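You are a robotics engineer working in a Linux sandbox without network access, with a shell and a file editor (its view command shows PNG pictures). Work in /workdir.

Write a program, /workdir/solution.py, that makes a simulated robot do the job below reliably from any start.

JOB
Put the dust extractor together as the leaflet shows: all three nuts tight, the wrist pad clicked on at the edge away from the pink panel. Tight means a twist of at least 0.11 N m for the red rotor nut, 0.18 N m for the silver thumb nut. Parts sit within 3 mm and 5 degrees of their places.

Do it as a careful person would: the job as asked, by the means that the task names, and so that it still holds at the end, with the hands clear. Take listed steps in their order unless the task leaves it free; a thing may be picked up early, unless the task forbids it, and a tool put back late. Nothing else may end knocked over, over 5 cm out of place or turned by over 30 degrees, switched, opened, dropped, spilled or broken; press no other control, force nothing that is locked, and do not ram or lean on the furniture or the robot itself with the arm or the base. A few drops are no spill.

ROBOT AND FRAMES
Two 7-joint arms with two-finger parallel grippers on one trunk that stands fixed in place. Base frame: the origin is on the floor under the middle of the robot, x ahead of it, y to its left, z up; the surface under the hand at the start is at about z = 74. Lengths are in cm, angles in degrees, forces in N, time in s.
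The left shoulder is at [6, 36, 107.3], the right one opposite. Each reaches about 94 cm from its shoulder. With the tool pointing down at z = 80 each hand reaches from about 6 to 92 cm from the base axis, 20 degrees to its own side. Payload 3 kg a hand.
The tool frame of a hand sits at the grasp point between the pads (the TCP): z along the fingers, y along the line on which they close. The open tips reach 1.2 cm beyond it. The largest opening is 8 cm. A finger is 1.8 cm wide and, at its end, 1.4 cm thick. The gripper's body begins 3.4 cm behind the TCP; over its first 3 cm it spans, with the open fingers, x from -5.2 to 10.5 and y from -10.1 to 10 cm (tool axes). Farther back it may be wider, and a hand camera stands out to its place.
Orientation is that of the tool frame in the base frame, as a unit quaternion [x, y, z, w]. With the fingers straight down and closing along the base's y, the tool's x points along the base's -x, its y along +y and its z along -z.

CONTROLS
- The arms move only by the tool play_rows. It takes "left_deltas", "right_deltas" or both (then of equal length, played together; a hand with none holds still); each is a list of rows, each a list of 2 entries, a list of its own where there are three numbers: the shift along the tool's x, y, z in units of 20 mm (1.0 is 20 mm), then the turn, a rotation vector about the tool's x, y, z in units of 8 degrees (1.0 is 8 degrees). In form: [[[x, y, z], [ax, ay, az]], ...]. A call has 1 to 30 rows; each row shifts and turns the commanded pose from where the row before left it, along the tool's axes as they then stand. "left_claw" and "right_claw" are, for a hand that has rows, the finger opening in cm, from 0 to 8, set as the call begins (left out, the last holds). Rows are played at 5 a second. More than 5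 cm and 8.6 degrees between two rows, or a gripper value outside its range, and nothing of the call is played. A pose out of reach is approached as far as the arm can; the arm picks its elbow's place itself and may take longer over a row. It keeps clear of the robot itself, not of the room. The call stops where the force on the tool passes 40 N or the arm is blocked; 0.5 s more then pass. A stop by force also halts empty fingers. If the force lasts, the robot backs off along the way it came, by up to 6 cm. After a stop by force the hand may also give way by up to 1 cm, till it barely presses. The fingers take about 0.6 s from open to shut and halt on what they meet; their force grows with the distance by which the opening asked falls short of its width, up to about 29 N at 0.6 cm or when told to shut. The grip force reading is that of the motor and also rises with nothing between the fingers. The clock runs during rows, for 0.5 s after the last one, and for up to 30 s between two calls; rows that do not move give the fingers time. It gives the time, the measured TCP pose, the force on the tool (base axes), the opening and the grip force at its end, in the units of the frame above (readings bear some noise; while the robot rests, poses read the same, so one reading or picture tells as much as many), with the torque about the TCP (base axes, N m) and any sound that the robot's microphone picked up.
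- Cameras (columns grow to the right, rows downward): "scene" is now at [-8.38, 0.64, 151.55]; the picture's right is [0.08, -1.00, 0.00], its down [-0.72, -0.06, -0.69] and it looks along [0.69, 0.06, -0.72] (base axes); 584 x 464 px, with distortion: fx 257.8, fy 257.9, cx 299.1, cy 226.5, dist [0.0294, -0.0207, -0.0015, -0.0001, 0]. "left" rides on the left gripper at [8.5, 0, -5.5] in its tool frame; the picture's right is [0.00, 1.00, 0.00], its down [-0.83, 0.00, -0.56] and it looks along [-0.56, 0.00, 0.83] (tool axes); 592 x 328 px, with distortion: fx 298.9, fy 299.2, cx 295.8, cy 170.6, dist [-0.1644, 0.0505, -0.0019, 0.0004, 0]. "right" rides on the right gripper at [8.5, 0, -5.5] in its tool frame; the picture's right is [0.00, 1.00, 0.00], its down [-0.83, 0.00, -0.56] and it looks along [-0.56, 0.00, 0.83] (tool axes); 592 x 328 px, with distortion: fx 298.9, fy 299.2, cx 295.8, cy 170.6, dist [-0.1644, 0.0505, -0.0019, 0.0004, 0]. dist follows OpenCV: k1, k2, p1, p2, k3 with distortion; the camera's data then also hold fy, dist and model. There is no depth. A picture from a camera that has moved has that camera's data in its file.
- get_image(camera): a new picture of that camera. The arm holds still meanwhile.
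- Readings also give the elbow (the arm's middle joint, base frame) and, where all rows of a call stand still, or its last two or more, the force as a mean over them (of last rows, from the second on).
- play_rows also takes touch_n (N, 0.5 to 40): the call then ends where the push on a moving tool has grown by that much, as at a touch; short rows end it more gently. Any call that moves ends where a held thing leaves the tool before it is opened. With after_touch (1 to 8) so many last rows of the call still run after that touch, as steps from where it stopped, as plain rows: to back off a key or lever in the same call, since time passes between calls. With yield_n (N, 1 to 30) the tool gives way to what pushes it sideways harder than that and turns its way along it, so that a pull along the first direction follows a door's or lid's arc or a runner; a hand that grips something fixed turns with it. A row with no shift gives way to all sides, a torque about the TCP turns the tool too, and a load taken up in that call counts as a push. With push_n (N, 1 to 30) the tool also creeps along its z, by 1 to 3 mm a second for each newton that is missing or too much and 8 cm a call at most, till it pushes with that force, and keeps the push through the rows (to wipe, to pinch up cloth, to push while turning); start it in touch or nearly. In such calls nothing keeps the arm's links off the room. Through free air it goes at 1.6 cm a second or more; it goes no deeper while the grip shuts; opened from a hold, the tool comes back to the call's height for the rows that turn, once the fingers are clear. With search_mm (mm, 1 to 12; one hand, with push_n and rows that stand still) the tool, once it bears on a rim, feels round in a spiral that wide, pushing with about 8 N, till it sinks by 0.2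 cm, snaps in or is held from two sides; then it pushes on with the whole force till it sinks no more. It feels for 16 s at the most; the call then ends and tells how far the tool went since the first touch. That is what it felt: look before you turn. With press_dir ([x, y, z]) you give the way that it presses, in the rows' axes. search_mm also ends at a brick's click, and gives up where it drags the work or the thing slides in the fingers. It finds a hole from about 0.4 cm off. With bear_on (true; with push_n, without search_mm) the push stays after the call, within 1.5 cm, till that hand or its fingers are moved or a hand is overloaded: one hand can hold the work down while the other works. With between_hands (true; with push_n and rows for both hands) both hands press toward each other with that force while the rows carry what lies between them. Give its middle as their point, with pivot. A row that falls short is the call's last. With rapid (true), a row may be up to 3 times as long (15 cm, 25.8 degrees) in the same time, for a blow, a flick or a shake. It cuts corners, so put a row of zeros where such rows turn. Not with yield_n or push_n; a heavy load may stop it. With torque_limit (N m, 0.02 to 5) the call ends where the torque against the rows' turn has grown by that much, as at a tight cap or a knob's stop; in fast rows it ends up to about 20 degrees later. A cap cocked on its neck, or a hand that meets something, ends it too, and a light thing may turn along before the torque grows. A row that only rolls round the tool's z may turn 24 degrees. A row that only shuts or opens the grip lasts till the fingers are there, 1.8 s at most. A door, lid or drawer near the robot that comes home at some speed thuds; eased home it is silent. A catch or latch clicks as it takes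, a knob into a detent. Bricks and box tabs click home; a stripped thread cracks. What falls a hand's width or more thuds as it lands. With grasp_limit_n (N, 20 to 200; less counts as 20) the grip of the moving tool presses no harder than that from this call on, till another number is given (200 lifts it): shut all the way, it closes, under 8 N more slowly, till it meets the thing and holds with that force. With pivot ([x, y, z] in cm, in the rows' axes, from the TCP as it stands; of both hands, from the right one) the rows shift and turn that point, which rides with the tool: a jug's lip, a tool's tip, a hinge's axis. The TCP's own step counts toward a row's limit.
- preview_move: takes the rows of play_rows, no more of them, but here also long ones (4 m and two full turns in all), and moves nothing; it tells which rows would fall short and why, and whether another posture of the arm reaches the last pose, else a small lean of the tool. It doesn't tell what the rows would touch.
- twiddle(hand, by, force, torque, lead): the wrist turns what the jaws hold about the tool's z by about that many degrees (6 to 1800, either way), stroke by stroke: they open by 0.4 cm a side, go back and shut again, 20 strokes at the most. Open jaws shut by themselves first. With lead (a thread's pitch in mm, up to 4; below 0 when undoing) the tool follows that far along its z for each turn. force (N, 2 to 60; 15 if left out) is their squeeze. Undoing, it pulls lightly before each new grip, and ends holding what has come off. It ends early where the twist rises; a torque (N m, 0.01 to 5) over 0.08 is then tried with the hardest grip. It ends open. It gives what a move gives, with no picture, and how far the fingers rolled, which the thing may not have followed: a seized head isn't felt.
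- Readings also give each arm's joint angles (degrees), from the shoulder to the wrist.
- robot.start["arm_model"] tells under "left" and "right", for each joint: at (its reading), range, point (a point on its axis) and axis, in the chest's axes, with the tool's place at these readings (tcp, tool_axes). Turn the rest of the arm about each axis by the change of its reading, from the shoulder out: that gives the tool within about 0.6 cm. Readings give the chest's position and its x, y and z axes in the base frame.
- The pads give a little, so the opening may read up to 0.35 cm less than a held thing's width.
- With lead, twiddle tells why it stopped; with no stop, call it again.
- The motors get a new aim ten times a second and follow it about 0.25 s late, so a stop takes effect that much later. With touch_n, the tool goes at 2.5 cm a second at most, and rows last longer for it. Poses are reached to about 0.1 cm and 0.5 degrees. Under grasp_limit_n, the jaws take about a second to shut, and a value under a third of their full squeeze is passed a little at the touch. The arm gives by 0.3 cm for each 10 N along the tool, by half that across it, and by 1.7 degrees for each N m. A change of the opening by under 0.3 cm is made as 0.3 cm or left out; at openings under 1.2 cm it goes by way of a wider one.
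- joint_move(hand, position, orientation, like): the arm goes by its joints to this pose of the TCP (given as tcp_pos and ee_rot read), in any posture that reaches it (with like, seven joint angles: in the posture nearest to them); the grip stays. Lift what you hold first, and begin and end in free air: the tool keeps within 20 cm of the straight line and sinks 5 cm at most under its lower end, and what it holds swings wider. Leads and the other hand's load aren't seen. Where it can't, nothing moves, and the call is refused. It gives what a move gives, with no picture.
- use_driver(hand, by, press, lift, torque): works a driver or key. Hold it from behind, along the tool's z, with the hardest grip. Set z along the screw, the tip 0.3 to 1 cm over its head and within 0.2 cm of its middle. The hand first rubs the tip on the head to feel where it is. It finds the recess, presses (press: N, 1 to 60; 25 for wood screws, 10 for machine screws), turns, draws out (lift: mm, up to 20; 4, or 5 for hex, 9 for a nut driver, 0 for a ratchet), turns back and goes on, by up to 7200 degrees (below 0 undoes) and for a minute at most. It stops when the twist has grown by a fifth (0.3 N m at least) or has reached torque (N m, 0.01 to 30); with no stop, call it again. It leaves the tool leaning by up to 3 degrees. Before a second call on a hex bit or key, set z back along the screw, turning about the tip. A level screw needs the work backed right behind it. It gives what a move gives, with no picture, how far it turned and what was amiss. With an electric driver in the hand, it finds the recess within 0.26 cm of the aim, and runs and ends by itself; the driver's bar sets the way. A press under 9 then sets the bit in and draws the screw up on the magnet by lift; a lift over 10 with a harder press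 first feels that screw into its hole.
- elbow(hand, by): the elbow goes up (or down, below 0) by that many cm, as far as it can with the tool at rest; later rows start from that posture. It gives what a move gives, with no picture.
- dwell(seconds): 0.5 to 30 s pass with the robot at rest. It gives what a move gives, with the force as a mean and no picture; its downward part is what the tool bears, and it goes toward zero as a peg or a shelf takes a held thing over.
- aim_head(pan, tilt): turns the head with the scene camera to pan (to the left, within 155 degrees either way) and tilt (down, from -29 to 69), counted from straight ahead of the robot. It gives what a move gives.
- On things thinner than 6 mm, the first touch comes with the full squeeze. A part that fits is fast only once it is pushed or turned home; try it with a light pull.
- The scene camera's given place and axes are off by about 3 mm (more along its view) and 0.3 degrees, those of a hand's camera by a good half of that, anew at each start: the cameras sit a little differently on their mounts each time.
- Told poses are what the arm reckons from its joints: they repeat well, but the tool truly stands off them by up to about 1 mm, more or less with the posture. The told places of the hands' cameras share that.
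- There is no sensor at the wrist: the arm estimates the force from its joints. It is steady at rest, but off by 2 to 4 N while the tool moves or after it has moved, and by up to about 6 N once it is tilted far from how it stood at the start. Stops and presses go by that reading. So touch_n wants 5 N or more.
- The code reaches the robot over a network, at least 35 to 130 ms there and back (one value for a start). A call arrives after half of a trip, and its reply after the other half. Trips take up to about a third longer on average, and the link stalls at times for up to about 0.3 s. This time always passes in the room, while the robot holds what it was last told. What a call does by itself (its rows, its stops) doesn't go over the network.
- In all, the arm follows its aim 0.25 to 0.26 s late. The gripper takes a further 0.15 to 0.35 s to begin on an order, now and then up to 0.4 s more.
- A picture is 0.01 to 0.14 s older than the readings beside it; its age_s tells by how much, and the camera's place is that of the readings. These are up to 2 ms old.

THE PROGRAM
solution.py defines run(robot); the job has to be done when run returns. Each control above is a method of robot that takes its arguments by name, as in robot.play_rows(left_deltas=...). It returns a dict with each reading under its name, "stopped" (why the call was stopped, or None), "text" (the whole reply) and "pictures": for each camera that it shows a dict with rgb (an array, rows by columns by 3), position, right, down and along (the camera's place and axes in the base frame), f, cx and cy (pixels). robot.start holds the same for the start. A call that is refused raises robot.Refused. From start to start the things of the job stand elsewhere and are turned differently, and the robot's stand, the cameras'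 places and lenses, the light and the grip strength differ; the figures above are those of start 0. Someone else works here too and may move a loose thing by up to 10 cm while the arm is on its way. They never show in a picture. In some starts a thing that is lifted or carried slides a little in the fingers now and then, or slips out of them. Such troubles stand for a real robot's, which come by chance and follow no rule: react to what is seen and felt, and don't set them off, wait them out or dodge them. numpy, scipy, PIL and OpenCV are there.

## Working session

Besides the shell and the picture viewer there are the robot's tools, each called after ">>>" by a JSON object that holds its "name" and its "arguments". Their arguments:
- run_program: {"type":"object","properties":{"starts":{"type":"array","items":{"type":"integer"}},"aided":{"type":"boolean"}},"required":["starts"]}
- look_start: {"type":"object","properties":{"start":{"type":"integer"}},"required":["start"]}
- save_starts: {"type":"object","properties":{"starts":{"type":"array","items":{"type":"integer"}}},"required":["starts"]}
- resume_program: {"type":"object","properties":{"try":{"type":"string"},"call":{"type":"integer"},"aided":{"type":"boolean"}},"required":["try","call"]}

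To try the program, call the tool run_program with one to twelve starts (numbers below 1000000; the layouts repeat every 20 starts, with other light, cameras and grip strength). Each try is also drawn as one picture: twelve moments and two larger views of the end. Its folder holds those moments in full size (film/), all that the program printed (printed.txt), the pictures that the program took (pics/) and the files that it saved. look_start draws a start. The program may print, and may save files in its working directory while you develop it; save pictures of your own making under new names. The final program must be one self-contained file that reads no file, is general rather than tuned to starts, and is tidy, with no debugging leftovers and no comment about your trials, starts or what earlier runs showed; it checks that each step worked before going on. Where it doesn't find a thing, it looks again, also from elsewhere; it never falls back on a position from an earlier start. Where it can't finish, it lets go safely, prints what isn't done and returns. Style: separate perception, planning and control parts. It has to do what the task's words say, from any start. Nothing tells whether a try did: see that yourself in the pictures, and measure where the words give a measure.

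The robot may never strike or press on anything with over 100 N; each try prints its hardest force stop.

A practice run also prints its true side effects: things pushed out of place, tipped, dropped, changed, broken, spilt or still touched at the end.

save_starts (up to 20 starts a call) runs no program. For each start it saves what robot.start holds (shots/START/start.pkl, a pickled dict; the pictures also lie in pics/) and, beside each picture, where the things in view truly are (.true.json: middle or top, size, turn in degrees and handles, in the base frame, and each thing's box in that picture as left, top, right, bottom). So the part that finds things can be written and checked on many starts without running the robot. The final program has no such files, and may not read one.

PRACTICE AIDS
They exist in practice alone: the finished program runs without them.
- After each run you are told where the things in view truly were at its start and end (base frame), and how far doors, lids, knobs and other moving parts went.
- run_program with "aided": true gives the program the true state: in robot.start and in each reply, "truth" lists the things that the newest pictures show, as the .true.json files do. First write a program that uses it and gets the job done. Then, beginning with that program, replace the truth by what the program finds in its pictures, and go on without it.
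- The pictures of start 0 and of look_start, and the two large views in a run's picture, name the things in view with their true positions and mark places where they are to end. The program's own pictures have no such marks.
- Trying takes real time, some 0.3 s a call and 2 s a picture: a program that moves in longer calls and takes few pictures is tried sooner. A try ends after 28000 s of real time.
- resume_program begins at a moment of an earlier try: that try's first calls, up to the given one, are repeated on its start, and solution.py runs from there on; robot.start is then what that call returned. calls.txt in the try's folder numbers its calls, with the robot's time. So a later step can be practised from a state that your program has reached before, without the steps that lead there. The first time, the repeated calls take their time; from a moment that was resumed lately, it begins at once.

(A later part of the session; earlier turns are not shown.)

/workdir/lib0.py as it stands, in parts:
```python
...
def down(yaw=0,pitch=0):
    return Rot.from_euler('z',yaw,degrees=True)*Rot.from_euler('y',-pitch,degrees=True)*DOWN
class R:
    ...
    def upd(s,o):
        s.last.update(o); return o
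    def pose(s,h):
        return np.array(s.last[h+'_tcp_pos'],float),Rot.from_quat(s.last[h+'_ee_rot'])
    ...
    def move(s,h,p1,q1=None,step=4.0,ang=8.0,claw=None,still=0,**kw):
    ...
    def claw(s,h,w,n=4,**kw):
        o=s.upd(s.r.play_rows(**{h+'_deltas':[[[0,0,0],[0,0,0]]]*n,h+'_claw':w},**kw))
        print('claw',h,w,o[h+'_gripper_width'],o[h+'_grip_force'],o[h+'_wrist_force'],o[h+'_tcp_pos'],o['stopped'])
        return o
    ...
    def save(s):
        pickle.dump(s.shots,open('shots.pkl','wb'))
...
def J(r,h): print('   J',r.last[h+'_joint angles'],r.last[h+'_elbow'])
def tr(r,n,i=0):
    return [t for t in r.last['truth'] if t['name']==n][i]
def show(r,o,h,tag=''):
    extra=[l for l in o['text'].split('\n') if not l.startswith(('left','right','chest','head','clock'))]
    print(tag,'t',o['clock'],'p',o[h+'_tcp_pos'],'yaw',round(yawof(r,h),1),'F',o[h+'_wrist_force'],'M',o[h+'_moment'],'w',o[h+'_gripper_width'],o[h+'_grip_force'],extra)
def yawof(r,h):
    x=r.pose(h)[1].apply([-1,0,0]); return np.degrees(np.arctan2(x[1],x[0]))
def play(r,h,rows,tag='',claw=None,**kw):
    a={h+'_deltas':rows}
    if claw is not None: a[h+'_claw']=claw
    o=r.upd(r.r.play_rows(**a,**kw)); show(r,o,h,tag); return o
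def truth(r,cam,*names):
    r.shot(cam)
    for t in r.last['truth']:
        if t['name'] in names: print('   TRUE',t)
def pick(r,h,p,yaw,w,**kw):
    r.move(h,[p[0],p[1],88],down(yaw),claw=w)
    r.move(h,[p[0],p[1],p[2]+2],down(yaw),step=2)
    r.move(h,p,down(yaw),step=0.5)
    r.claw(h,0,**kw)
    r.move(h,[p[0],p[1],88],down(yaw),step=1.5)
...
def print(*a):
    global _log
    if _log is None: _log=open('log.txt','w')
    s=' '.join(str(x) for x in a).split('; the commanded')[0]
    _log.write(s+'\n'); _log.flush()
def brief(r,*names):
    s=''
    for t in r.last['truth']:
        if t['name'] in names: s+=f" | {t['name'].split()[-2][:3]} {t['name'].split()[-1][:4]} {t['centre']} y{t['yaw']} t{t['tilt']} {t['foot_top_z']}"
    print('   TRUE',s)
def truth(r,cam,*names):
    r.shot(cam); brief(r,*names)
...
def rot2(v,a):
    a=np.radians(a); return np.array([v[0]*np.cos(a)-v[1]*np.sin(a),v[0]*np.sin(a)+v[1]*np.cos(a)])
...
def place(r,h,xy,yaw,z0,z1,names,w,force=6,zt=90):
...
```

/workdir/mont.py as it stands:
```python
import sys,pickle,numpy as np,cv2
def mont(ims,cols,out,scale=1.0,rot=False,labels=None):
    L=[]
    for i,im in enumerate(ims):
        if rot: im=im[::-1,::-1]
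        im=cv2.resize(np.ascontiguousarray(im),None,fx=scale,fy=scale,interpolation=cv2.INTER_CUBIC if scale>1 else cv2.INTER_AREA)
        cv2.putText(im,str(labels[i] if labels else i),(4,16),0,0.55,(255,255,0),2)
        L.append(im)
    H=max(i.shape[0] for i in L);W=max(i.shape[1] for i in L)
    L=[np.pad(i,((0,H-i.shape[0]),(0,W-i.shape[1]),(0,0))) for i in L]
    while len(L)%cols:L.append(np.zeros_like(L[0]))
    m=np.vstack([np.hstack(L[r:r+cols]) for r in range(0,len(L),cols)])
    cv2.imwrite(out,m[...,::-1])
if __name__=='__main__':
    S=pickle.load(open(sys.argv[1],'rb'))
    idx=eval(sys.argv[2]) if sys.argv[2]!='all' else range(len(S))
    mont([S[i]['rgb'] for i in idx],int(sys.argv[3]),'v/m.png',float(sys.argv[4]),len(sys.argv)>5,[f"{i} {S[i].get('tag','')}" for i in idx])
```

>>> {"name": "resume_program", "arguments": {"try": "runs/007_start12", "call": 71, "aided": true}}

```text
start 12: the program ran to its end; ended at 379 s after 81 calls; force stops 0; side effects: de nut0 is still touched; picture: runs/010_start12/film.png
truly, at the start (base frame, cm): extractor housing middle [65.6, -1.7, 78.6], turned 8.0 degrees; extractor rotor middle [47.9, 23.2, 75.7], turned 11.0 degrees; filter frame middle [68.6, 25.0, 76.2], turned -90.0 degrees; filter cartridge middle [50.8, -19.9, 76.0], turned 133.0 degrees; filter cartridge middle [51.5, -29.7, 76.0], turned -93.0 degrees; extractor grille middle [68.6, -26.4, 75.6], turned 102.0 degrees; red rotor nut middle [47.6, 32.5, 75.3], turned -90.0 degrees; silver thumb nut middle [53.1, 32.5, 75.4], turned -90.0 degrees; silver thumb nut middle [58.7, 33.8, 75.4], turned -93.0 degrees; wrist pad middle [51.0, -37.9, 75.9], turned -3.0 degrees; rotor board middle [60.6, 25.0, 74.4], turned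 -90.0 degrees; filter board middle [60.5, -29.6, 74.4], turned -93.0 degrees; dust extractor leaflet middle [92.8, 9.2, 87.3], turned -89.0 degrees
truly, at the end (base frame, cm): extractor housing middle [65.4, -1.7, 78.6], turned 7.0 degrees; filter frame middle [65.4, -1.7, 80.0], turned -173.0 degrees; filter cartridge middle [62.0, -2.0, 80.1], turned 8.0 degrees; extractor grille middle [65.4, -1.7, 82.2], turned 7.0 degrees; silver thumb nut middle [57.8, -2.7, 82.9], turned -90.0 degrees; silver thumb nut middle [58.7, 33.8, 75.4], turned -93.0 degrees; wrist pad middle [51.0, -37.9, 75.9], turned -3.0 degrees; filter board middle [60.5, -29.6, 74.4], turned -93.0 degrees; rotor board middle [60.6, 25.0, 74.4], turned -90.0 degrees; dust extractor leaflet middle [92.8, 9.2, 87.3], turned -89.0 degrees; black powder jar middle [69.6, -54.0, 76.1], turned -90.0 degrees; yellow powder jar middle [76.1, -54.0, 76.1], turned -90.0 degrees; purple powder jar middle [69.6, -60.5, 76.1], turned -90.0 degrees; beige powder jar middle [76.1, -60.5, 76.1], turned -90.0 degrees; green lacquer bottle middle [82.6, -54.0, 77.4], turned -90.0 degrees
```

```bash
cd /workdir; ./L 260 | grep -v -e '^move.*None' ; python3 mont.py $(ls -d runs/*|tail -1)/shots.pkl all 4 0.8 r
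```

```text
claw left 0 0.77 36.1 [1.5, 0.1, 0.2] [68.58, 25.02, 77.04] None
   TRUE  | fil fram [68.6, 25.1, 87.2] y-90.0 t0 [85.8, 88.6]
   TRUE  | ext hous [65.4, -1.6, 78.6] y8.0 t0 [74.0, 83.2] | fil fram [65.4, -1.6, 85.4] y-172.0 t0 [84.0, 86.8]
move left [65.4 -1.6 80.3] err [-0.04 -0.08  0.54] 0.16 F [0.1, 0.3, -0.2] w 0.77 t 277.1 stopped in row 20 (left hand): the force on the tool changed by as much as was asked
down to 80.80 t 277.1 p [65.36, -1.68, 80.84] yaw -82.0 F [0.1, 0.3, -0.2] M [-0.09, 0.04, 0.09] w 0.77 35.4 ["stopped in row 20 (left hand): the force on the tool changed by as much as was asked
   TRUE  | ext hous [65.4, -1.6, 78.6] y8.0 t0 [74.0, 83.2] | fil fram [65.4, -1.7, 80.0] y-172.0 t0 [78.6, 81.4]
claw left 2.5 2.48 0.0 [0.1, 0.1, 0.4] [65.37, -1.68, 80.84] None
   TRUE  | ext hous [65.4, -1.6, 78.6] y8.0 t0 [74.0, 83.2] | fil fram [65.4, -1.7, 80.0] y-172.0 t0 [78.6, 81.4]
claw right 0 0.53 35.9 [0.1, 1.4, 0.1] [50.77, -19.93, 77.5] None
   TRUE  | fil cart [50.8, -19.8, 86.4] y133.0 t0 [85.2, 87.7] | fil cart [51.5, -29.7, 76.0] y-93.0 t0 [74.8, 77.2]
   TRUE  | fil fram [65.4, -1.7, 80.0] y-172.0 t0 [78.6, 81.4] | fil cart [68.6, -1.0, 83.1] y-172.0 t0 [81.8, 84.3] | fil cart [51.5, -29.7, 76.0] y-93.0 t0 [74.8, 77.2]
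move right [68.67 -1.14 81.05] err [0.   0.05 3.04] 0.47 F [-1.3, 0.3, -1.4] w 0.53 t 299.8 stopped in row 4 (right hand): the force on the tool changed by as much as was asked
down to 81.55 t 299.8 p [68.67, -1.09, 84.09] yaw 97.5 F [-1.3, 0.3, -1.4] M [-0.08, -0.14, 0.18] w 0.53 35.7 ["stopped in row 4 (right hand): the force on the tool changed by as much as was asked
   TRUE  | fil fram [65.4, -1.6, 80.0] y-172.0 t0 [78.6, 81.4] | fil cart [68.6, -0.9, 82.6] y-172.0 t0 [81.3, 83.8] | fil cart [51.5, -29.7, 76.0] y-93.0 t0 [74.8, 77.2]
search t 308.1 p [68.61, -1.61, 81.62] yaw 97.3 F [-1.3, 0.9, -0.4] M [-0.17, -0.07, 0.16] w 0.53 36.1 ['the right tool went since the first touch: [-0.08, -0.46, 0.0]', 'stopped in row 3 (right hand): it sank and bears again, or is held from two sides
   TRUE  | fil fram [65.3, -1.8, 80.0] y-173.0 t0 [78.6, 81.4] | fil cart [68.5, -1.5, 80.1] y-173.0 t0 [78.9, 81.3] | fil cart [51.5, -29.7, 76.0] y-93.0 t0 [74.8, 77.2]
move right [68.61 -1.61 81.05] err [0.03 0.05 0.56] 0.0 F [-0.6, 1.5, -0.9] w 0.53 t 309.2 stopped in row 2 (right hand): the force on the tool changed by as much as was asked
down to 81.55 t 309.2 p [68.64, -1.56, 81.61] yaw 97.3 F [-0.6, 1.5, -0.9] M [-0.2, 0.08, 0.14] w 0.53 35.9 ["stopped in row 2 (right hand): the force on the tool changed by as much as was asked
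   TRUE  | fil fram [65.3, -1.8, 80.0] y-173.0 t0 [78.6, 81.4] | fil cart [68.6, -1.4, 80.1] y-173.0 t0 [78.9, 81.3] | fil cart [51.5, -29.7, 76.0] y-93.0 t0 [74.8, 77.2]
claw right 1.8 1.82 0.0 [-0.3, 1.5, -1.2] [68.64, -1.56, 81.6] None
   TRUE  | fil fram [65.3, -1.8, 80.0] y-173.0 t0 [78.6, 81.4] | fil cart [68.6, -1.4, 80.1] y-173.0 t0 [78.9, 81.3] | fil cart [51.5, -29.7, 76.0] y-93.0 t0 [74.8, 77.2]
claw right 0 0.53 36.2 [-1.6, 1.1, 1.6] [51.53, -29.67, 77.43] None
   TRUE  | fil cart [68.6, -1.4, 80.1] y-173.0 t0 [78.9, 81.3] | fil cart [51.4, -29.7, 86.6] y-93.0 t0 [85.3, 87.8]
   TRUE  | fil fram [65.3, -1.8, 80.0] y-173.0 t0 [78.6, 81.4] | fil cart [68.6, -1.4, 80.1] y-173.0 t0 [78.9, 81.3] | fil cart [62.1, -2.1, 83.2] y8.0 t1 [82.0, 84.5]
move right [62.13 -2.06 81.05] err [ 0.09 -0.04  0.52] 0.18 F [-0.4, 0.9, -0.1] w 0.53 t 334.0 stopped in row 12 (right hand): the force on the tool changed by as much as was asked
down to 81.55 t 334.0 p [62.22, -2.1, 81.57] yaw 97.9 F [-0.4, 0.9, -0.1] M [-0.09, -0.16, -0.04] w 0.53 35.9 ["stopped in row 12 (right hand): the force on the tool changed by as much as was asked
   TRUE  | fil fram [65.4, -1.7, 80.0] y-173.0 t0 [78.6, 81.4] | fil cart [68.6, -1.3, 80.1] y-173.0 t0 [78.9, 81.3] | fil cart [62.1, -2.1, 80.1] y8.0 t0 [78.9, 81.3]
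claw right 1.8 1.82 0.0 [-0.6, 1.3, 0.6] [62.12, -2.08, 81.56] None
   TRUE  | fil fram [65.4, -1.7, 80.0] y-173.0 t0 [78.6, 81.4] | fil cart [68.6, -1.3, 80.1] y-173.0 t0 [78.9, 81.3] | fil cart [62.0, -2.1, 80.1] y8.0 t0 [78.9, 81.3]
claw right 0 1.71 35.9 [0.1, 0.2, 1.1] [69.05, -26.28, 76.52] None
   TRUE  | ext gril [68.5, -26.5, 87.0] y102.0 t0 [86.2, 87.8]
off [ 0.10292016 -0.57394028]
   TRUE  | fil fram [65.4, -1.7, 80.0] y-173.0 t0 [78.6, 81.4] | ext gril [65.4, -1.7, 84.5] y8.0 t0 [83.6, 85.3]
move right [65.58 -2.15 82.55] err [0.03 0.01 0.58] 0.34 F [-1.2, 0.8, 0.6] w 1.71 t 356.0 stopped in row 10 (right hand): the force on the tool changed by as much as was asked
down to 83.05 t 356.0 p [65.61, -2.14, 83.13] yaw 7.7 F [-1.2, 0.8, 0.6] M [-0.07, -0.24, 0.3] w 1.71 35.9 ["stopped in row 10 (right hand): the force on the tool changed by as much as was asked
   TRUE  | fil fram [65.4, -1.7, 80.0] y-173.0 t0 [78.6, 81.4] | ext gril [65.4, -1.7, 82.2] y8.0 t0 [81.4, 83.0]
claw right 3.0 3.01 0.1 [-1.6, 0.8, 0.7] [65.6, -2.15, 83.13] None
   TRUE  | fil fram [65.4, -1.7, 80.0] y-173.0 t0 [78.6, 81.4] | ext gril [65.4, -1.7, 82.2] y8.0 t0 [81.4, 83.0]
claw left 0 2.48 36.0 [1.3, -1.0, 1.1] [53.17, 32.54, 76.19] None
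   TRUE  | ext gril [65.4, -1.7, 82.2] y8.0 t0 [81.4, 83.0] | thu nut [53.0, 32.6, 87.4] y-91.0 t0 [86.7, 88.1] | thu nut [58.7, 33.8, 75.4] y-93.0 t0 [74.8, 76.1]
   TRUE  | ext gril [65.4, -1.7, 82.2] y8.0 t0 [81.4, 83.0] | thu nut [57.8, -2.7, 84.6] y-90.0 t0 [83.9, 85.2] | thu nut [58.7, 33.8, 75.4] y-93.0 t0 [74.8, 76.1]
move left [57.87 -2.66 83.55] err [ 0.01 -0.04  0.1 ] 0.16 F [0.6, 0.2, 0.6] w 2.48 t 378.7 stopped in row 6 (left hand): the force on the tool changed by as much as was asked
down to 84.05 t 378.7 p [57.88, -2.7, 83.65] yaw 0.0 F [0.6, 0.2, 0.6] M [-0.15, 0.14, 0.14] w 2.48 36.0 ["stopped in row 6 (left hand): the force on the tool changed by as much as was asked
   TRUE  | ext gril [65.4, -1.7, 82.2] y7.0 t0 [81.4, 83.0] | thu nut [57.8, -2.7, 82.9] y-90.0 t0 [82.3, 83.6] | thu nut [58.7, 33.8, 75.4] y-93.0 t0 [74.8, 76.1]
```

View /workdir/v/m.png

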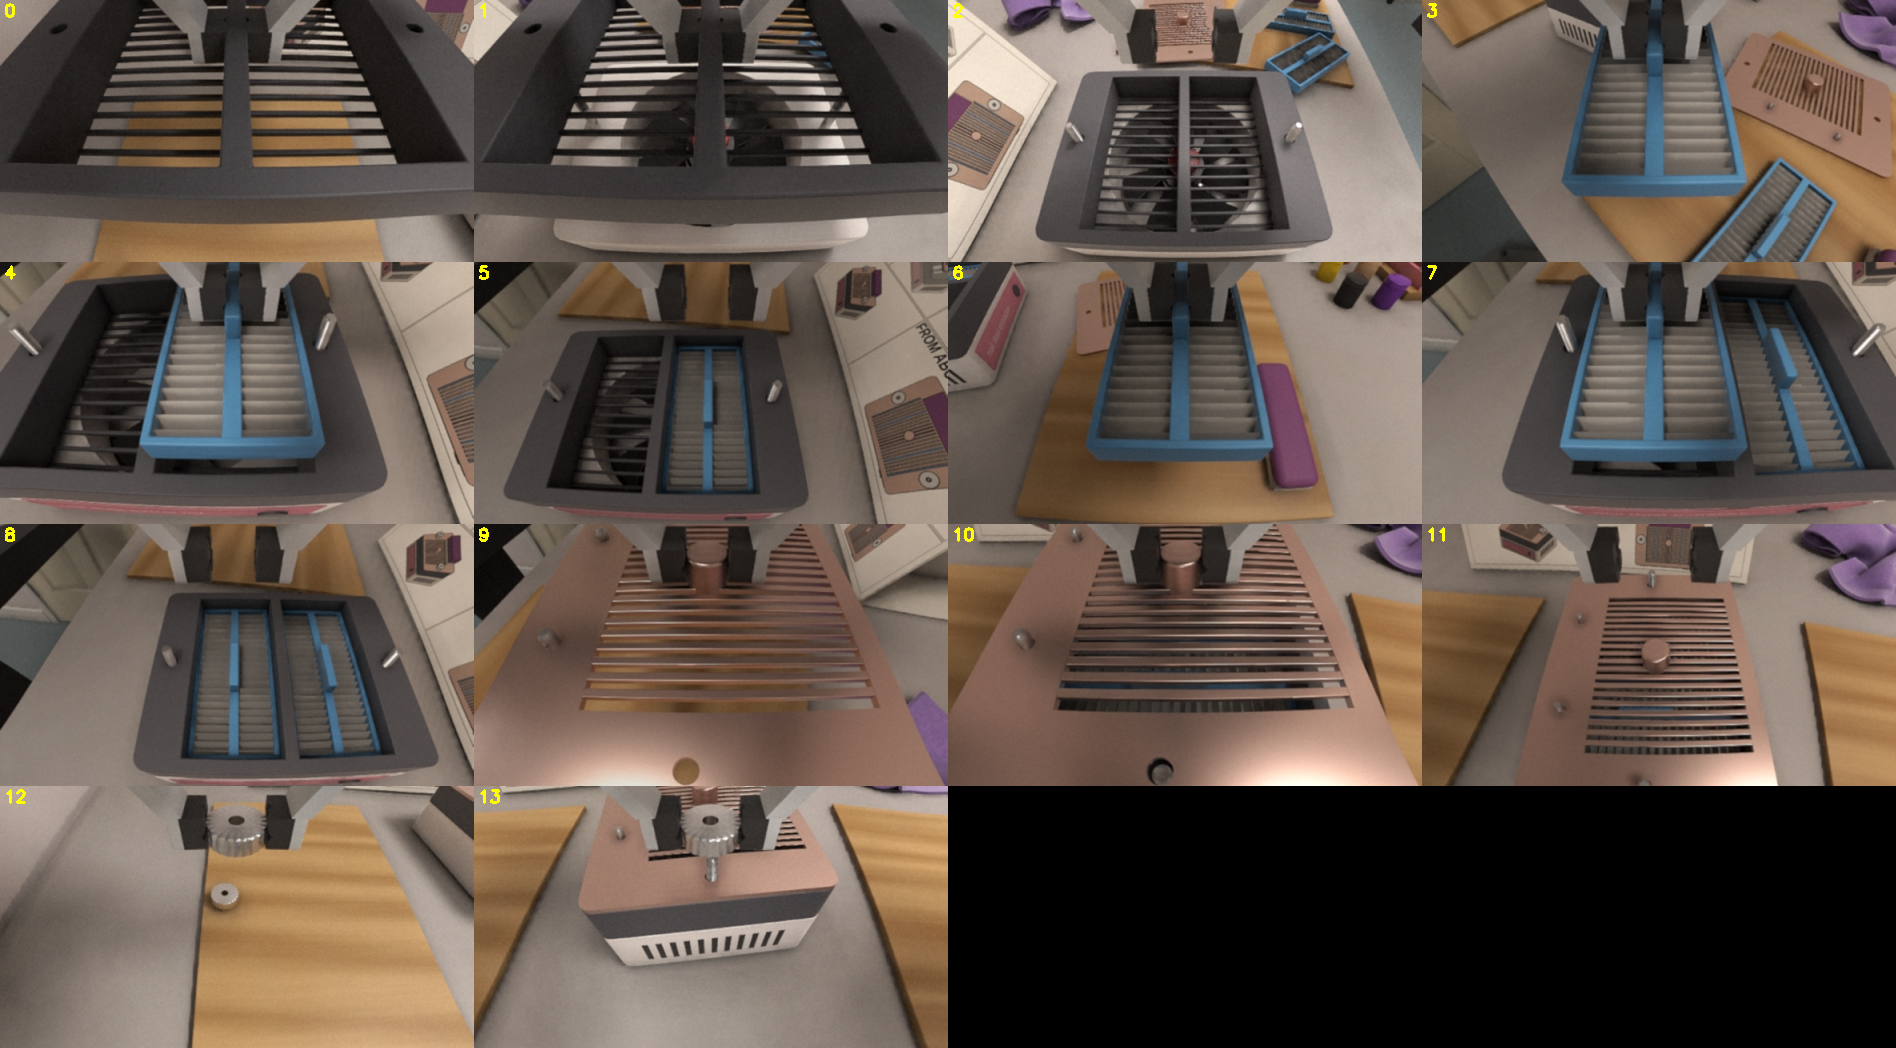

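```bash
cd /workdir; tail -1 runs/010_start12/calls.txt; cat lib0.py > solution.py; cat >> solution.py <<'E'
def run(robot):
    r=R(robot); h='left'
    c=np.array([65.4,-1.7]); yaw=7.5
    N=('silver thumb nut','extractor grille')
    o=r.upd(robot.twiddle(hand=h,by=1700,force=15,lead=1.0,torque=0.24)); show(r,o,h,'tw'); brief(r,*N)
    o=r.upd(robot.twiddle(hand=h,by=900,force=15,lead=1.0,torque=0.24)); show(r,o,h,'tw'); brief(r,*N)
    for k in range(5):
        play(r,h,[Z],'shut',claw=0)
        play(r,h,[[[0,0,0],[0,0,8/8/3]]]*3,'step'); brief(r,*N)
        play(r,h,[Z],'open',claw=3.4)
    r.move(h,r.pose(h)[0]+[0,0,8]); r.move(h,[55,25,95],down(0))
    h='right'; N=('wrist pad','extractor grille')
    pick(r,h,[51.0,-37.9,76.3],-3,4.6); truth(r,h,*N)
    g=tr(r,'extractor grille') if 0 else None
    place(r,h,c+rot2([0,5.2],yaw),yaw,82.4+1.5+0.6,81.7+1.5,N,0)
    play(r,h,[Z]*10,'push',push_n=12); brief(r,*N)
    play(r,h,[Z]*10,'push',push_n=20); brief(r,*N)
    play(r,h,[Z]*10,'push',push_n=28); brief(r,*N)
    o=r.move(h,r.pose(h)[0]+[0,0,0.6],step=0.1,touch_n=6); show(r,o,h); brief(r,*N)
    r.claw(h,4.4,n=1); r.move(h,r.pose(h)[0]+[0,0,8]); truth(r,h,*N)
    # drag by the knob
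    k=c+rot2([0,-0.5],yaw)
    r.move(h,[*k,88],claw=3); r.move(h,[*k,83.1],step=1); r.claw(h,0,n=1)
    play(r,h,[Z]*2)
    for i in range(3):
        o=r.move(h,r.pose(h)[0]+[-3,0,0],step=0.5); show(r,o,h); brief(r,*N)
    r.claw(h,3,n=1); r.move(h,r.pose(h)[0]+[0,0,10]); truth(r,h,*N)
    r.save()
E
```

```text
152 378.7 s play_rows
```

>>> {"name": "resume_program", "arguments": {"try": "runs/010_start12", "call": 152, "aided": true}}

```text
start 12: the program ran to its end; ended at 598 s after 51 calls; force stops 4, the hardest at 60 N; side effects: panel door lever is still touched; picture: runs/011_start12/film.png
truly, at the start (base frame, cm): extractor housing middle [65.6, -1.7, 78.6], turned 8.0 degrees; extractor rotor middle [47.9, 23.2, 75.7], turned 11.0 degrees; filter frame middle [68.6, 25.0, 76.2], turned -90.0 degrees; filter cartridge middle [50.8, -19.9, 76.0], turned 133.0 degrees; filter cartridge middle [51.5, -29.7, 76.0], turned -93.0 degrees; extractor grille middle [68.6, -26.4, 75.6], turned 102.0 degrees; red rotor nut middle [47.6, 32.5, 75.3], turned -90.0 degrees; silver thumb nut middle [53.1, 32.5, 75.4], turned -90.0 degrees; silver thumb nut middle [58.7, 33.8, 75.4], turned -93.0 degrees; wrist pad middle [51.0, -37.9, 75.9], turned -3.0 degrees; rotor board middle [60.6, 25.0, 74.4], turned -90.0 degrees; filter board middle [60.5, -29.6, 74.4], turned -93.0 degrees; dust extractor leaflet middle [92.8, 9.2, 87.3], turned -89.0 degrees
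truly, at the end (base frame, cm): extractor housing middle [65.1, -1.5, 78.6], turned 7.0 degrees; extractor rotor middle [65.1, -1.5, 76.3], turned 10.0 degrees; filter frame middle [65.1, -1.5, 80.0], turned -173.0 degrees; filter cartridge middle [68.3, -1.0, 80.1], turned -172.0 degrees; filter cartridge middle [61.8, -1.9, 80.1], turned 8.0 degrees; extractor grille middle [65.1, -1.4, 82.2], turned 7.0 degrees; red rotor nut middle [65.1, -1.5, 77.9], turned 7.0 degrees; silver thumb nut middle [57.5, -2.5, 82.4], turned 0.0 degrees; silver thumb nut middle [58.7, 33.8, 75.4], turned -93.0 degrees; wrist pad middle [62.1, -12.6, 75.6], turned -4.0 degrees; rotor board middle [60.6, 25.0, 74.4], turned -90.0 degrees; filter board middle [60.5, -29.6, 74.4], turned -93.0 degrees; dust extractor leaflet middle [92.8, 9.2, 87.3], turned -89.0 degrees
```

```bash
cd /workdir; ./L 300 | grep -v -e '^move.*None' -e ^shut | sed 's/| thu nut \[58.7.*//'; python3 mont.py $(ls -d runs/*|tail -1)/shots.pkl all 4 0.8 r
```

```text
tw t 444.5 p [57.72, -2.69, 83.43] yaw 99.4 F [-0.3, -1.3, -0.5] M [0.08, 0.17, 0.02] w 3.95 0.0 ['fingers rolled: 1160.0', 'strokes: 7']
   TRUE  | ext gril [65.4, -1.7, 82.2] y7.0 t0 [81.4, 83.0] | thu nut [57.8, -2.7, 82.6] y-167.0 t0 [82.0, 83.3] 
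tw t 508.9 p [57.72, -2.63, 83.31] yaw 98.9 F [0.2, -0.4, 0.0] M [-0.12, 0.05, -0.08] w 3.99 0.1 ['fingers rolled: 900.0', 'strokes: 6']
   TRUE  | ext gril [65.3, -1.6, 82.2] y7.0 t0 [81.4, 83.0] | thu nut [57.7, -2.6, 82.4] y24.0 t0 [81.7, 83.0] 
step t 511.5 p [57.71, -2.63, 83.31] yaw 91.0 F [0.3, -0.1, -0.1] M [-0.12, 0.12, -0.03] w 2.45 35.9 []
   TRUE  | ext gril [65.3, -1.6, 82.2] y7.0 t0 [81.4, 83.0] | thu nut [57.7, -2.6, 82.4] y16.0 t0 [81.7, 83.0] 
open t 512.6 p [57.71, -2.64, 83.31] yaw 91.0 F [-0.6, 0.1, 0.0] M [-0.14, 0.08, -0.04] w 3.46 0.1 []
step t 515.0 p [57.69, -2.6, 83.31] yaw 83.5 F [0.1, 1.4, -0.3] M [0.02, 0.26, 0.05] w 2.45 35.4 []
   TRUE  | ext gril [65.3, -1.6, 82.2] y7.0 t0 [81.4, 83.0] | thu nut [57.7, -2.6, 82.4] y9.0 t0 [81.7, 83.0] 
open t 516.3 p [57.69, -2.6, 83.31] yaw 83.0 F [-0.6, -0.9, -1.3] M [0.0, 0.11, 0.07] w 3.46 0.1 []
step t 518.9 p [57.5, -2.68, 83.29] yaw 75.0 F [-5.6, -1.0, 0.9] M [-0.12, 0.24, -0.11] w 2.45 36.1 []
   TRUE  | ext gril [65.1, -1.5, 82.2] y8.0 t0 [81.4, 83.0] | thu nut [57.5, -2.6, 82.4] y0.0 t0 [81.7, 83.0] 
open t 520.3 p [57.5, -2.68, 83.29] yaw 75.0 F [0.9, -1.2, 0.0] M [-0.06, 0.23, -0.08] w 3.46 0.0 []
step t 522.8 p [57.5, -2.68, 83.29] yaw 75.0 F [1.6, -1.6, -0.1] M [-0.03, 0.43, -0.09] w 2.45 35.6 []
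   TRUE  | ext gril [65.1, -1.5, 82.2] y8.0 t0 [81.4, 83.0] | thu nut [57.5, -2.6, 82.4] y0.0 t0 [81.7, 83.0] 
open t 523.9 p [57.5, -2.67, 83.29] yaw 75.0 F [0.8, -1.2, 0.0] M [-0.06, 0.23, -0.09] w 3.46 0.1 []
step t 526.4 p [57.5, -2.67, 83.29] yaw 75.0 F [1.0, -1.2, 0.1] M [-0.06, 0.22, -0.08] w 2.45 35.9 []
   TRUE  | ext gril [65.1, -1.5, 82.2] y8.0 t0 [81.4, 83.0] | thu nut [57.5, -2.6, 82.4] y0.0 t0 [81.7, 83.0] 
open t 527.6 p [57.5, -2.67, 83.28] yaw 75.0 F [0.7, -1.3, 0.1] M [-0.05, 0.21, -0.08] w 3.46 0.0 []
claw right 0 3.15 36.0 [0.8, 1.3, 0.4] [51.0, -37.94, 76.32] None
   TRUE  | ext gril [65.1, -1.5, 82.2] y8.0 t0 [81.4, 83.0] | wri pad [51.0, -38.0, 87.6] y-3.0 t0 [86.4, 88.8]
move right [64.72  3.46 90.  ] err [ -7.44 -24.56  -0.38] 7.22 F [-0.2, -0.3, -2.1] w 3.15 t 541.7 stopped in row 7 (right hand): the force on the tool passed its limit at 60 N (the readings are from after the stop) (hand on the other arm)
move right [64.72  3.46 84.5 ] err [ -5.75 -22.01   4.35] 11.64 F [-0.8, -0.1, -0.2] w 3.15 t 543.5 stopped in row 4 (right hand): the force on the tool passed its limit at 54 N (the readings are from after the stop) (hand on the other arm)
move right [64.72  3.46 84.5 ] err [ -4.12 -19.14   3.89] 15.55 F [0.4, 0.2, 0.2] w 3.15 t 544.9 stopped in row 4 (right hand): the force on the tool passed its limit at 52 N (the readings are from after the stop) (hand on the other arm)
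move right [64.72  3.46 84.5 ] err [ -2.61 -16.9    3.53] 18.9 F [0.3, -4.7, -0.7] w 3.15 t 546.2 stopped in row 4 (right hand): the force on the tool passed its limit at 59 N (the readings are from after the stop) (hand on the other arm)
   TRUE  | ext gril [65.1, -1.5, 82.2] y8.0 t0 [81.4, 83.0] | wri pad [62.2, -13.1, 87.7] y0.0 t17 [85.7, 89.8]
move right [64.72  3.46 82.7 ] err [ -2.56 -16.53   5.16] 18.58 F [-0.2, -0.9, -0.7] w 3.15 t 547.6 stopped in row 3 (right hand): the force on the tool changed by as much as was asked (hand on the other arm)
down to 83.20 t 547.6 p [62.16, -13.07, 87.86] yaw -0.1 F [-0.2, -0.9, -0.7] M [-0.02, -0.2, 0.21] w 3.15 36.1 ['stops so far: 4, the hardest at 60 N', "stopped in row 3 (right hand): the force on the tool changed by as much as was asked (hand on the other arm)
   TRUE  | ext gril [65.1, -1.5, 82.2] y8.0 t0 [81.4, 83.0] | wri pad [62.2, -13.0, 87.5] y0.0 t17 [85.5, 89.5]
search t 569.3 p [62.35, -11.73, 82.2] yaw 2.4 F [6.9, 3.3, 8.0] M [0.03, 0.17, 0.05] w 3.15 35.7 ['the right tool went since the first touch: [-0.26, -0.32, -0.09]', 'stops so far: 4, the hardest at 60 N']
   TRUE  | ext gril [65.0, -1.6, 82.2] y7.0 t0 [81.4, 83.0] | wri pad [62.4, -11.6, 81.8] y2.0 t17 [79.7, 84.0]
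down to 83.20 t 570.3 p [62.09, -11.88, 82.29] yaw 2.7 F [2.9, 1.1, 1.6] M [-0.1, 0.05, 0.09] w 3.15 36.2 ['stops so far: 4, the hardest at 60 N']
   TRUE  | ext gril [65.0, -1.6, 82.2] y7.0 t0 [81.4, 83.0] | wri pad [62.2, -11.8, 81.9] y3.0 t17 [79.8, 84.0]
push t 573.0 p [62.13, -11.75, 82.04] yaw 2.9 F [-3.6, -3.0, 11.1] M [0.28, -0.01, 0.33] w 3.15 36.1 ['stops so far: 4, the hardest at 60 N']
   TRUE  | ext gril [65.0, -1.6, 82.2] y7.0 t0 [81.4, 83.0] | wri pad [62.2, -11.7, 81.7] y3.0 t17 [79.6, 83.8]
push t 575.6 p [62.16, -11.7, 81.99] yaw 3.0 F [-5.2, -6.5, 17.8] M [0.6, 0.27, 0.46] w 3.15 35.8 ['stops so far: 4, the hardest at 60 N']
   TRUE  | ext gril [65.0, -1.5, 82.2] y7.0 t0 [81.4, 83.0] | wri pad [62.2, -11.6, 81.6] y3.0 t17 [79.5, 83.7]
push t 578.3 p [62.17, -11.66, 81.97] yaw 3.2 F [-9.0, -8.0, 25.5] M [0.6, 0.39, 0.5] w 3.15 36.3 ['stops so far: 4, the hardest at 60 N']
   TRUE  | ext gril [65.0, -1.5, 82.2] y7.0 t0 [81.4, 83.0] | wri pad [62.2, -11.6, 81.6] y3.0 t18 [79.5, 83.7]
move right [ 62.17 -11.66  82.57] err [ 0.06  0.02 -0.42] 0.43 F [-1.4, -4.0, 5.6] w 3.15 t 579.4 stopped in row 2 (right hand): the force on the tool changed by as much as was asked
 t 579.4 p [62.23, -11.64, 82.15] yaw 3.0 F [-1.4, -4.0, 5.6] M [-0.04, -0.1, 0.25] w 3.15 35.9 ['stops so far: 4, the hardest at 60 N', "stopped in row 2 (right hand): the force on the tool changed by as much as was asked
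   TRUE  | ext gril [65.1, -1.4, 82.2] y7.0 t0 [81.4, 83.0] | wri pad [62.3, -11.6, 81.8] y3.0 t17 [79.7, 83.9]
claw right 4.4 4.34 0.0 [0.3, -0.7, -0.2] [62.23, -11.73, 82.28] None
   TRUE  | ext gril [65.1, -1.4, 82.2] y7.0 t0 [81.4, 83.0] | wri pad [62.1, -12.6, 75.6] y-4.0 t90 [74.0, 77.2]
move right [65.47 -2.2  88.  ] err [-3.25 -9.74  1.27] 0.41 F [-0.6, -1.8, 0.3] w 2.94 t 584.7 stopped in row 2 (left hand): the arm was blocked (hand on the other arm)
move right [65.47 -2.2  83.1 ] err [-3.12 -9.54  5.98] 0.99 F [0.4, -0.6, -0.7] w 2.94 t 585.9 stopped in row 2 (left hand): the arm was blocked (upper arm on something outside)
claw right 0 0.0 28.3 [-0.6, -1.0, -0.5] [62.38, -11.68, 89.1] stopped in row 1 (left hand): the arm was blocked (hand on the other arm)
 t 589.2 p [62.38, -11.7, 89.13] yaw 2.9 F [-1.2, -1.7, -0.3] M [0.06, -0.21, 0.23] w 0.0 27.9 ['the left upper arm leant on something, up to 38 N', 'hardest press of base, trunk or arm so far: 90 N', 'stops so far: 7, the hardest at 60 N']
 t 591.1 p [59.33, -11.63, 89.12] yaw 2.8 F [1.6, -0.6, -0.7] M [0.08, 0.19, 0.21] w 0.0 27.8 ['the left upper arm leant on something, up to 36 N', 'hardest press of base, trunk or arm so far: 90 N', 'stops so far: 7, the hardest at 60 N']
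   TRUE  | ext gril [65.1, -1.4, 82.2] y7.0 t0 [81.4, 83.0] | wri pad [62.1, -12.6, 75.6] y-4.0 t90 [74.0, 77.2]
 t 592.9 p [56.37, -11.63, 89.12] yaw 2.8 F [0.5, 0.2, -0.9] M [-0.09, -0.09, 0.34] w 0.0 28.3 ['the left upper arm leant on something, up to 33 N', 'hardest press of base, trunk or arm so far: 90 N', 'stops so far: 7, the hardest at 60 N']
   TRUE  | ext gril [65.1, -1.4, 82.2] y7.0 t0 [81.4, 83.0] | wri pad [62.1, -12.6, 75.6] y-4.0 t90 [74.0, 77.2]
 t 594.7 p [53.29, -11.64, 89.05] yaw 2.8 F [0.9, 0.4, 0.3] M [-0.03, 0.05, 0.29] w 0.0 27.6 ['the left upper arm leant on something, up to 33 N', 'hardest press of base, trunk or arm so far: 90 N', 'stops so far: 7, the hardest at 60 N']
   TRUE  | ext gril [65.1, -1.4, 82.2] y7.0 t0 [81.4, 83.0] | wri pad [62.1, -12.6, 75.6] y-4.0 t90 [74.0, 77.2]
claw right 3 3.01 0.0 [1.1, 0.6, 0.0] [53.28, -11.63, 89.05] None
   TRUE  | ext gril [65.1, -1.4, 82.2] y7.0 t0 [81.4, 83.0] | wri pad [62.1, -12.6, 75.6] y-4.0 t90 [74.0, 77.2]
```

View /workdir/v/m.png

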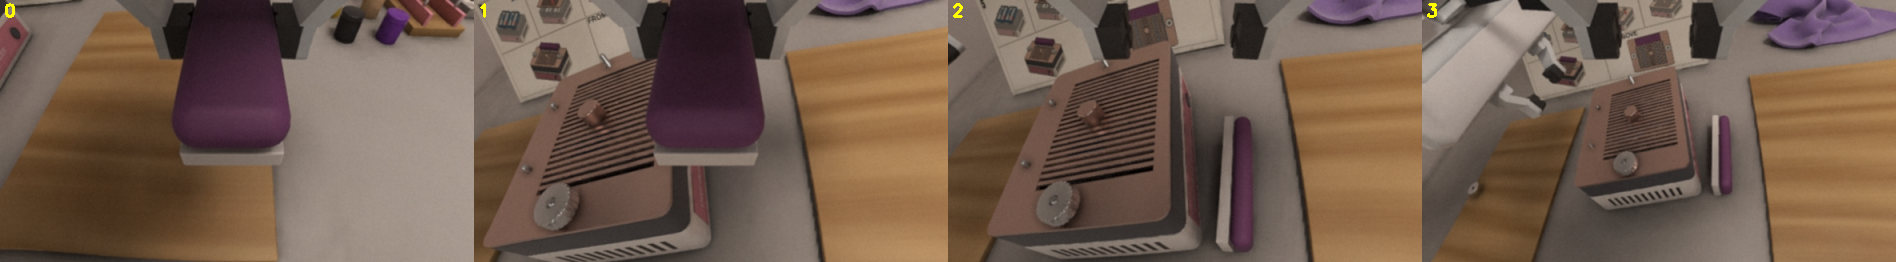

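```bash
cd /workdir; ./L 200 | grep -n -e '^move left'; cat runs/011_start12/calls.txt | sed -n 150,176p | tr '\n' ';'
```

```text
25:move left [57.5  -2.67 91.28] err [0.   0.   0.02] 0.11 F [0.1, -0.6, -0.3] w 3.46 t 528.6 None
26:move left [55 25 95] err [  2.47 -27.7   -3.71] 75.05 F [1.6, -0.6, -0.6] w 3.46 t 529.5 None
150 376.2 s play_rows;151 376.5 s get_image;152 378.7 s play_rows;153 444.5 s twiddle;154 508.9 s twiddle;155 510.3 s play_rows;156 511.5 s play_rows;157 512.6 s play_rows;158 513.8 s play_rows;159 515.0 s play_rows;160 516.3 s play_rows;161 517.5 s play_rows;162 518.9 s play_rows;163 520.3 s play_rows;164 521.6 s play_rows;165 522.8 s play_rows;166 523.9 s play_rows;167 525.1 s play_rows;168 526.4 s play_rows;169 527.6 s play_rows;170 528.6 s play_rows;171 529.5 s play_rows;172 530.7 s play_rows;173 532.4 s play_rows;174 534.0 s play_rows;175 536.4 s play_rows;176 538.6 s play_rows;
```

View /workdir/runs/011_start12/film.png

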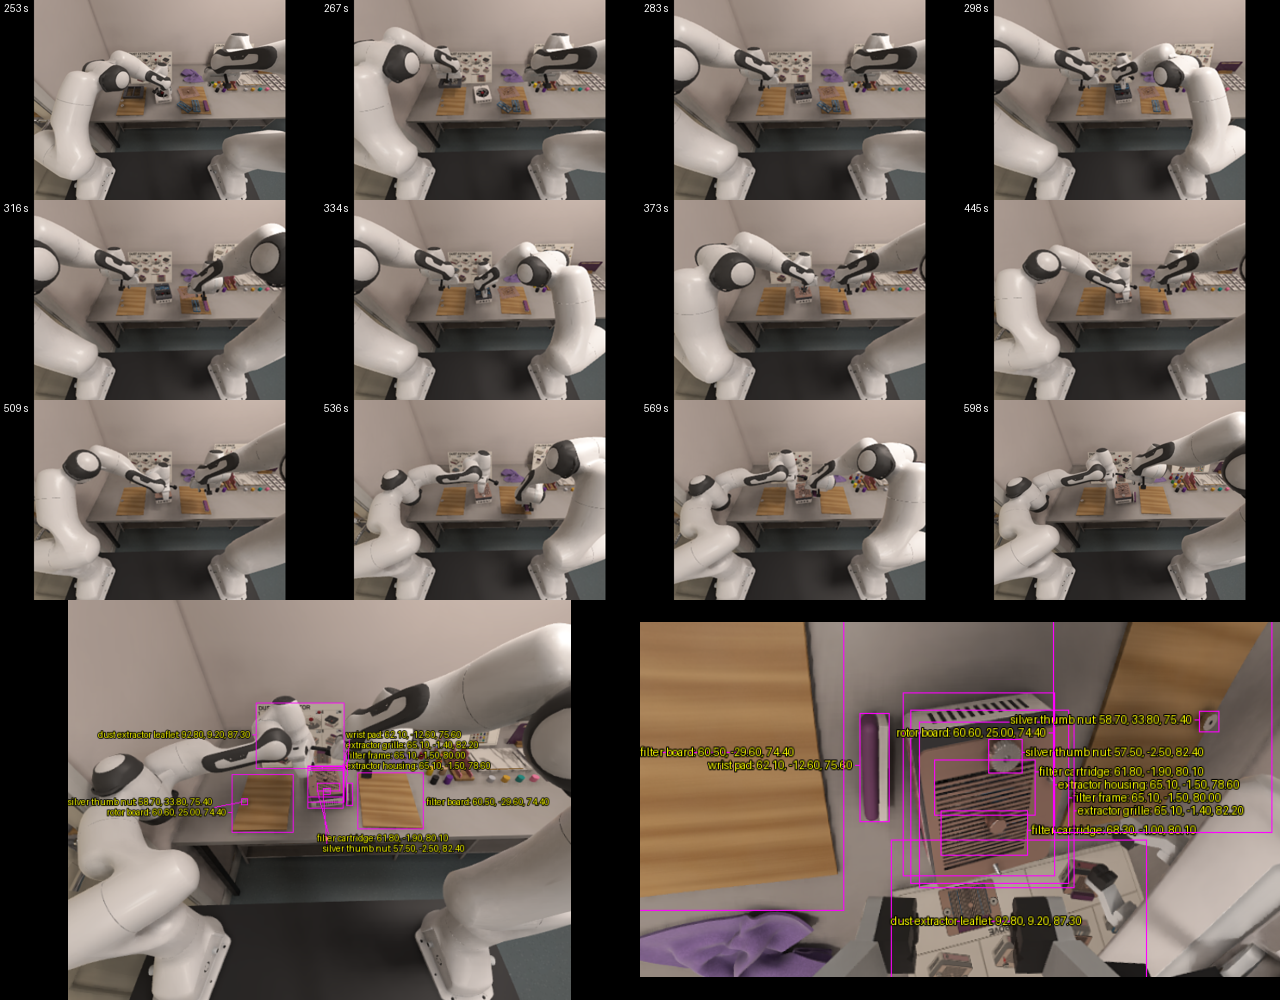

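```bash
cd /workdir; cat lib0.py > solution.py; cat >> solution.py <<'E'
def roll(r,h,deg,per=24,**kw):
    n=int(np.ceil(abs(deg)/per))
    o=r.upd(r.r.play_rows(**{h+'_deltas':[[[0,0,0],[0,0,deg/n/8]]]*n},**kw))
    print('roll',deg,o['clock'],o[h+'_tcp_pos'],round(yawof(r,h),1),o[h+'_joint angles'],o[h+'_elbow'],o['stopped'])
def run(robot):
    t0=time.time()
    r=R(robot); h='left'
    r.move('right',[45,-35,105])
    r.move(h,[58,-2,92],down(0)); J(r,h)
    q0=r.last[h+'_joint angles']
    roll(r,h,-25)
    for k in range(4):
        roll(r,h,200); roll(r,h,-200)
    o=r.upd(robot.elbow(hand=h,by=10)); show(r,o,h); J(r,h)
    o=r.upd(robot.elbow(hand=h,by=10)); show(r,o,h); J(r,h)
    roll(r,h,-20)
    for k in range(3):
        roll(r,h,260); roll(r,h,-260)
    o=r.upd(robot.joint_move(hand=h,position=[58,-2,92],orientation=[0,1,0,0],like=q0)); show(r,o,h); J(r,h)
    o=r.upd(robot.joint_move(hand=h,position=[58,-2,92],orientation=down(-170).as_quat().tolist(),like=q0[:6]+[q0[6]-170])); show(r,o,h); J(r,h)
    o=r.upd(robot.joint_move(hand=h,position=[55,28,92],orientation=down(0).as_quat().tolist(),like=[20,5,-10,135,0,45,10])); show(r,o,h); J(r,h)
    for d in (0.02,0.04,0.06,0.1,-0.03,-0.05,-0.1):
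        p=r.pose(h)[0]; r.move(h,p+[d,d,0],down(0))
    for k in range(3): play(r,h,[Z])
    print('real',time.time()-t0,t0)
E
```

```text
(no output)
```

>>> {"name": "run_program", "arguments": {"starts": [5,9]}}

```text
start 5: the program ran to its end; ended at 63 s after 33 calls; force stops 0; side effects: none; picture: runs/012_start5/film.png
truly, at the start (base frame, cm): extractor housing middle [74.4, 2.6, 78.6], turned -93.0 degrees; extractor rotor middle [56.8, 21.1, 75.7], turned -150.0 degrees; filter frame middle [73.4, 29.6, 76.2], turned -90.0 degrees; filter cartridge middle [56.0, -15.4, 76.0], turned -100.0 degrees; filter cartridge middle [56.6, -25.6, 76.0], turned -90.0 degrees; extractor grille middle [73.6, -25.0, 75.6], turned -90.0 degrees; red rotor nut middle [49.3, 37.5, 75.3], turned -143.0 degrees; silver thumb nut middle [58.0, 37.3, 75.4], turned -90.0 degrees; silver thumb nut middle [62.3, 40.3, 75.4], turned -126.0 degrees; wrist pad middle [56.6, -33.8, 75.9], turned 0.0 degrees; rotor board middle [65.4, 29.7, 74.4], turned -90.0 degrees; filter board middle [65.6, -25.0, 74.4], turned -90.0 degrees; door lever middle [23.8, 67.2, 102.1], turned to -0.0 degrees (shut 0.0, open 40.0)
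truly, at the end (base frame, cm): extractor housing middle [74.4, 2.6, 78.6], turned -93.0 degrees; extractor rotor middle [56.8, 21.1, 75.7], turned -150.0 degrees; filter frame middle [73.4, 29.6, 76.2], turned -90.0 degrees; filter cartridge middle [56.0, -15.4, 76.0], turned -100.0 degrees; filter cartridge middle [56.6, -25.6, 76.0], turned -90.0 degrees; extractor grille middle [73.6, -25.0, 75.6], turned -90.0 degrees; red rotor nut middle [49.3, 37.5, 75.3], turned -143.0 degrees; silver thumb nut middle [58.0, 37.3, 75.4], turned -90.0 degrees; silver thumb nut middle [62.3, 40.3, 75.4], turned -126.0 degrees; wrist pad middle [56.6, -33.8, 75.9], turned 0.0 degrees; rotor board middle [65.4, 29.7, 74.4], turned -90.0 degrees; filter board middle [65.6, -25.0, 74.4], turned -90.0 degrees; black powder jar middle [74.6, -49.0, 76.1], turned -90.0 degrees
truly, parts that move: door lever turns from 0 (shut) to 40 (open) degrees: -0 at the start, -0 to -0 on the way, -0 at the end

start 9: the program ran to its end; ended at 62 s after 33 calls; force stops 0; side effects: none; picture: runs/012_start9/film.png
truly, at the start (base frame, cm): extractor housing middle [67.2, 2.6, 78.6], turned 90.0 degrees; extractor rotor middle [59.6, 24.7, 75.7], turned -2.0 degrees; filter frame middle [78.6, 30.0, 76.2], turned -90.0 degrees; filter cartridge middle [62.7, -15.7, 76.0], turned -91.0 degrees; filter cartridge middle [62.6, -24.5, 76.0], turned -91.0 degrees; extractor grille middle [81.9, -26.7, 75.6], turned 88.0 degrees; red rotor nut middle [55.5, 37.5, 75.3], turned 135.0 degrees; silver thumb nut middle [63.1, 37.5, 75.4], turned -90.0 degrees; silver thumb nut middle [68.6, 37.5, 75.4], turned -90.0 degrees; wrist pad middle [67.3, -34.4, 75.9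], turned 45.0 degrees; rotor board middle [70.6, 30.0, 74.4], turned -90.0 degrees; door lever middle [28.9, 67.2, 102.1], turned to -0.0 degrees (shut 0.0, open 40.0)
truly, at the end (base frame, cm): extractor housing middle [67.2, 2.6, 78.6], turned 90.0 degrees; extractor rotor middle [59.6, 24.7, 75.7], turned -2.0 degrees; filter frame middle [78.6, 30.0, 76.2], turned -90.0 degrees; filter cartridge middle [62.7, -15.7, 76.0], turned -91.0 degrees; filter cartridge middle [62.6, -24.5, 76.0], turned -91.0 degrees; extractor grille middle [81.9, -26.7, 75.6], turned 88.0 degrees; red rotor nut middle [55.5, 37.5, 75.3], turned 135.0 degrees; silver thumb nut middle [63.1, 37.5, 75.4], turned -90.0 degrees; silver thumb nut middle [68.6, 37.5, 75.4], turned -90.0 degrees; wrist pad middle [67.3, -34.4, 75.9], turned 45.0 degrees; rotor board middle [70.6, 30.0, 74.4], turned -90.0 degrees; filter board middle [71.6, -24.1, 74.4], turned -91.0 degrees
truly, parts that move: door lever turns from 0 (shut) to 40 (open) degrees: -0 at the start, -0 to -0 on the way, -0 at the end
```

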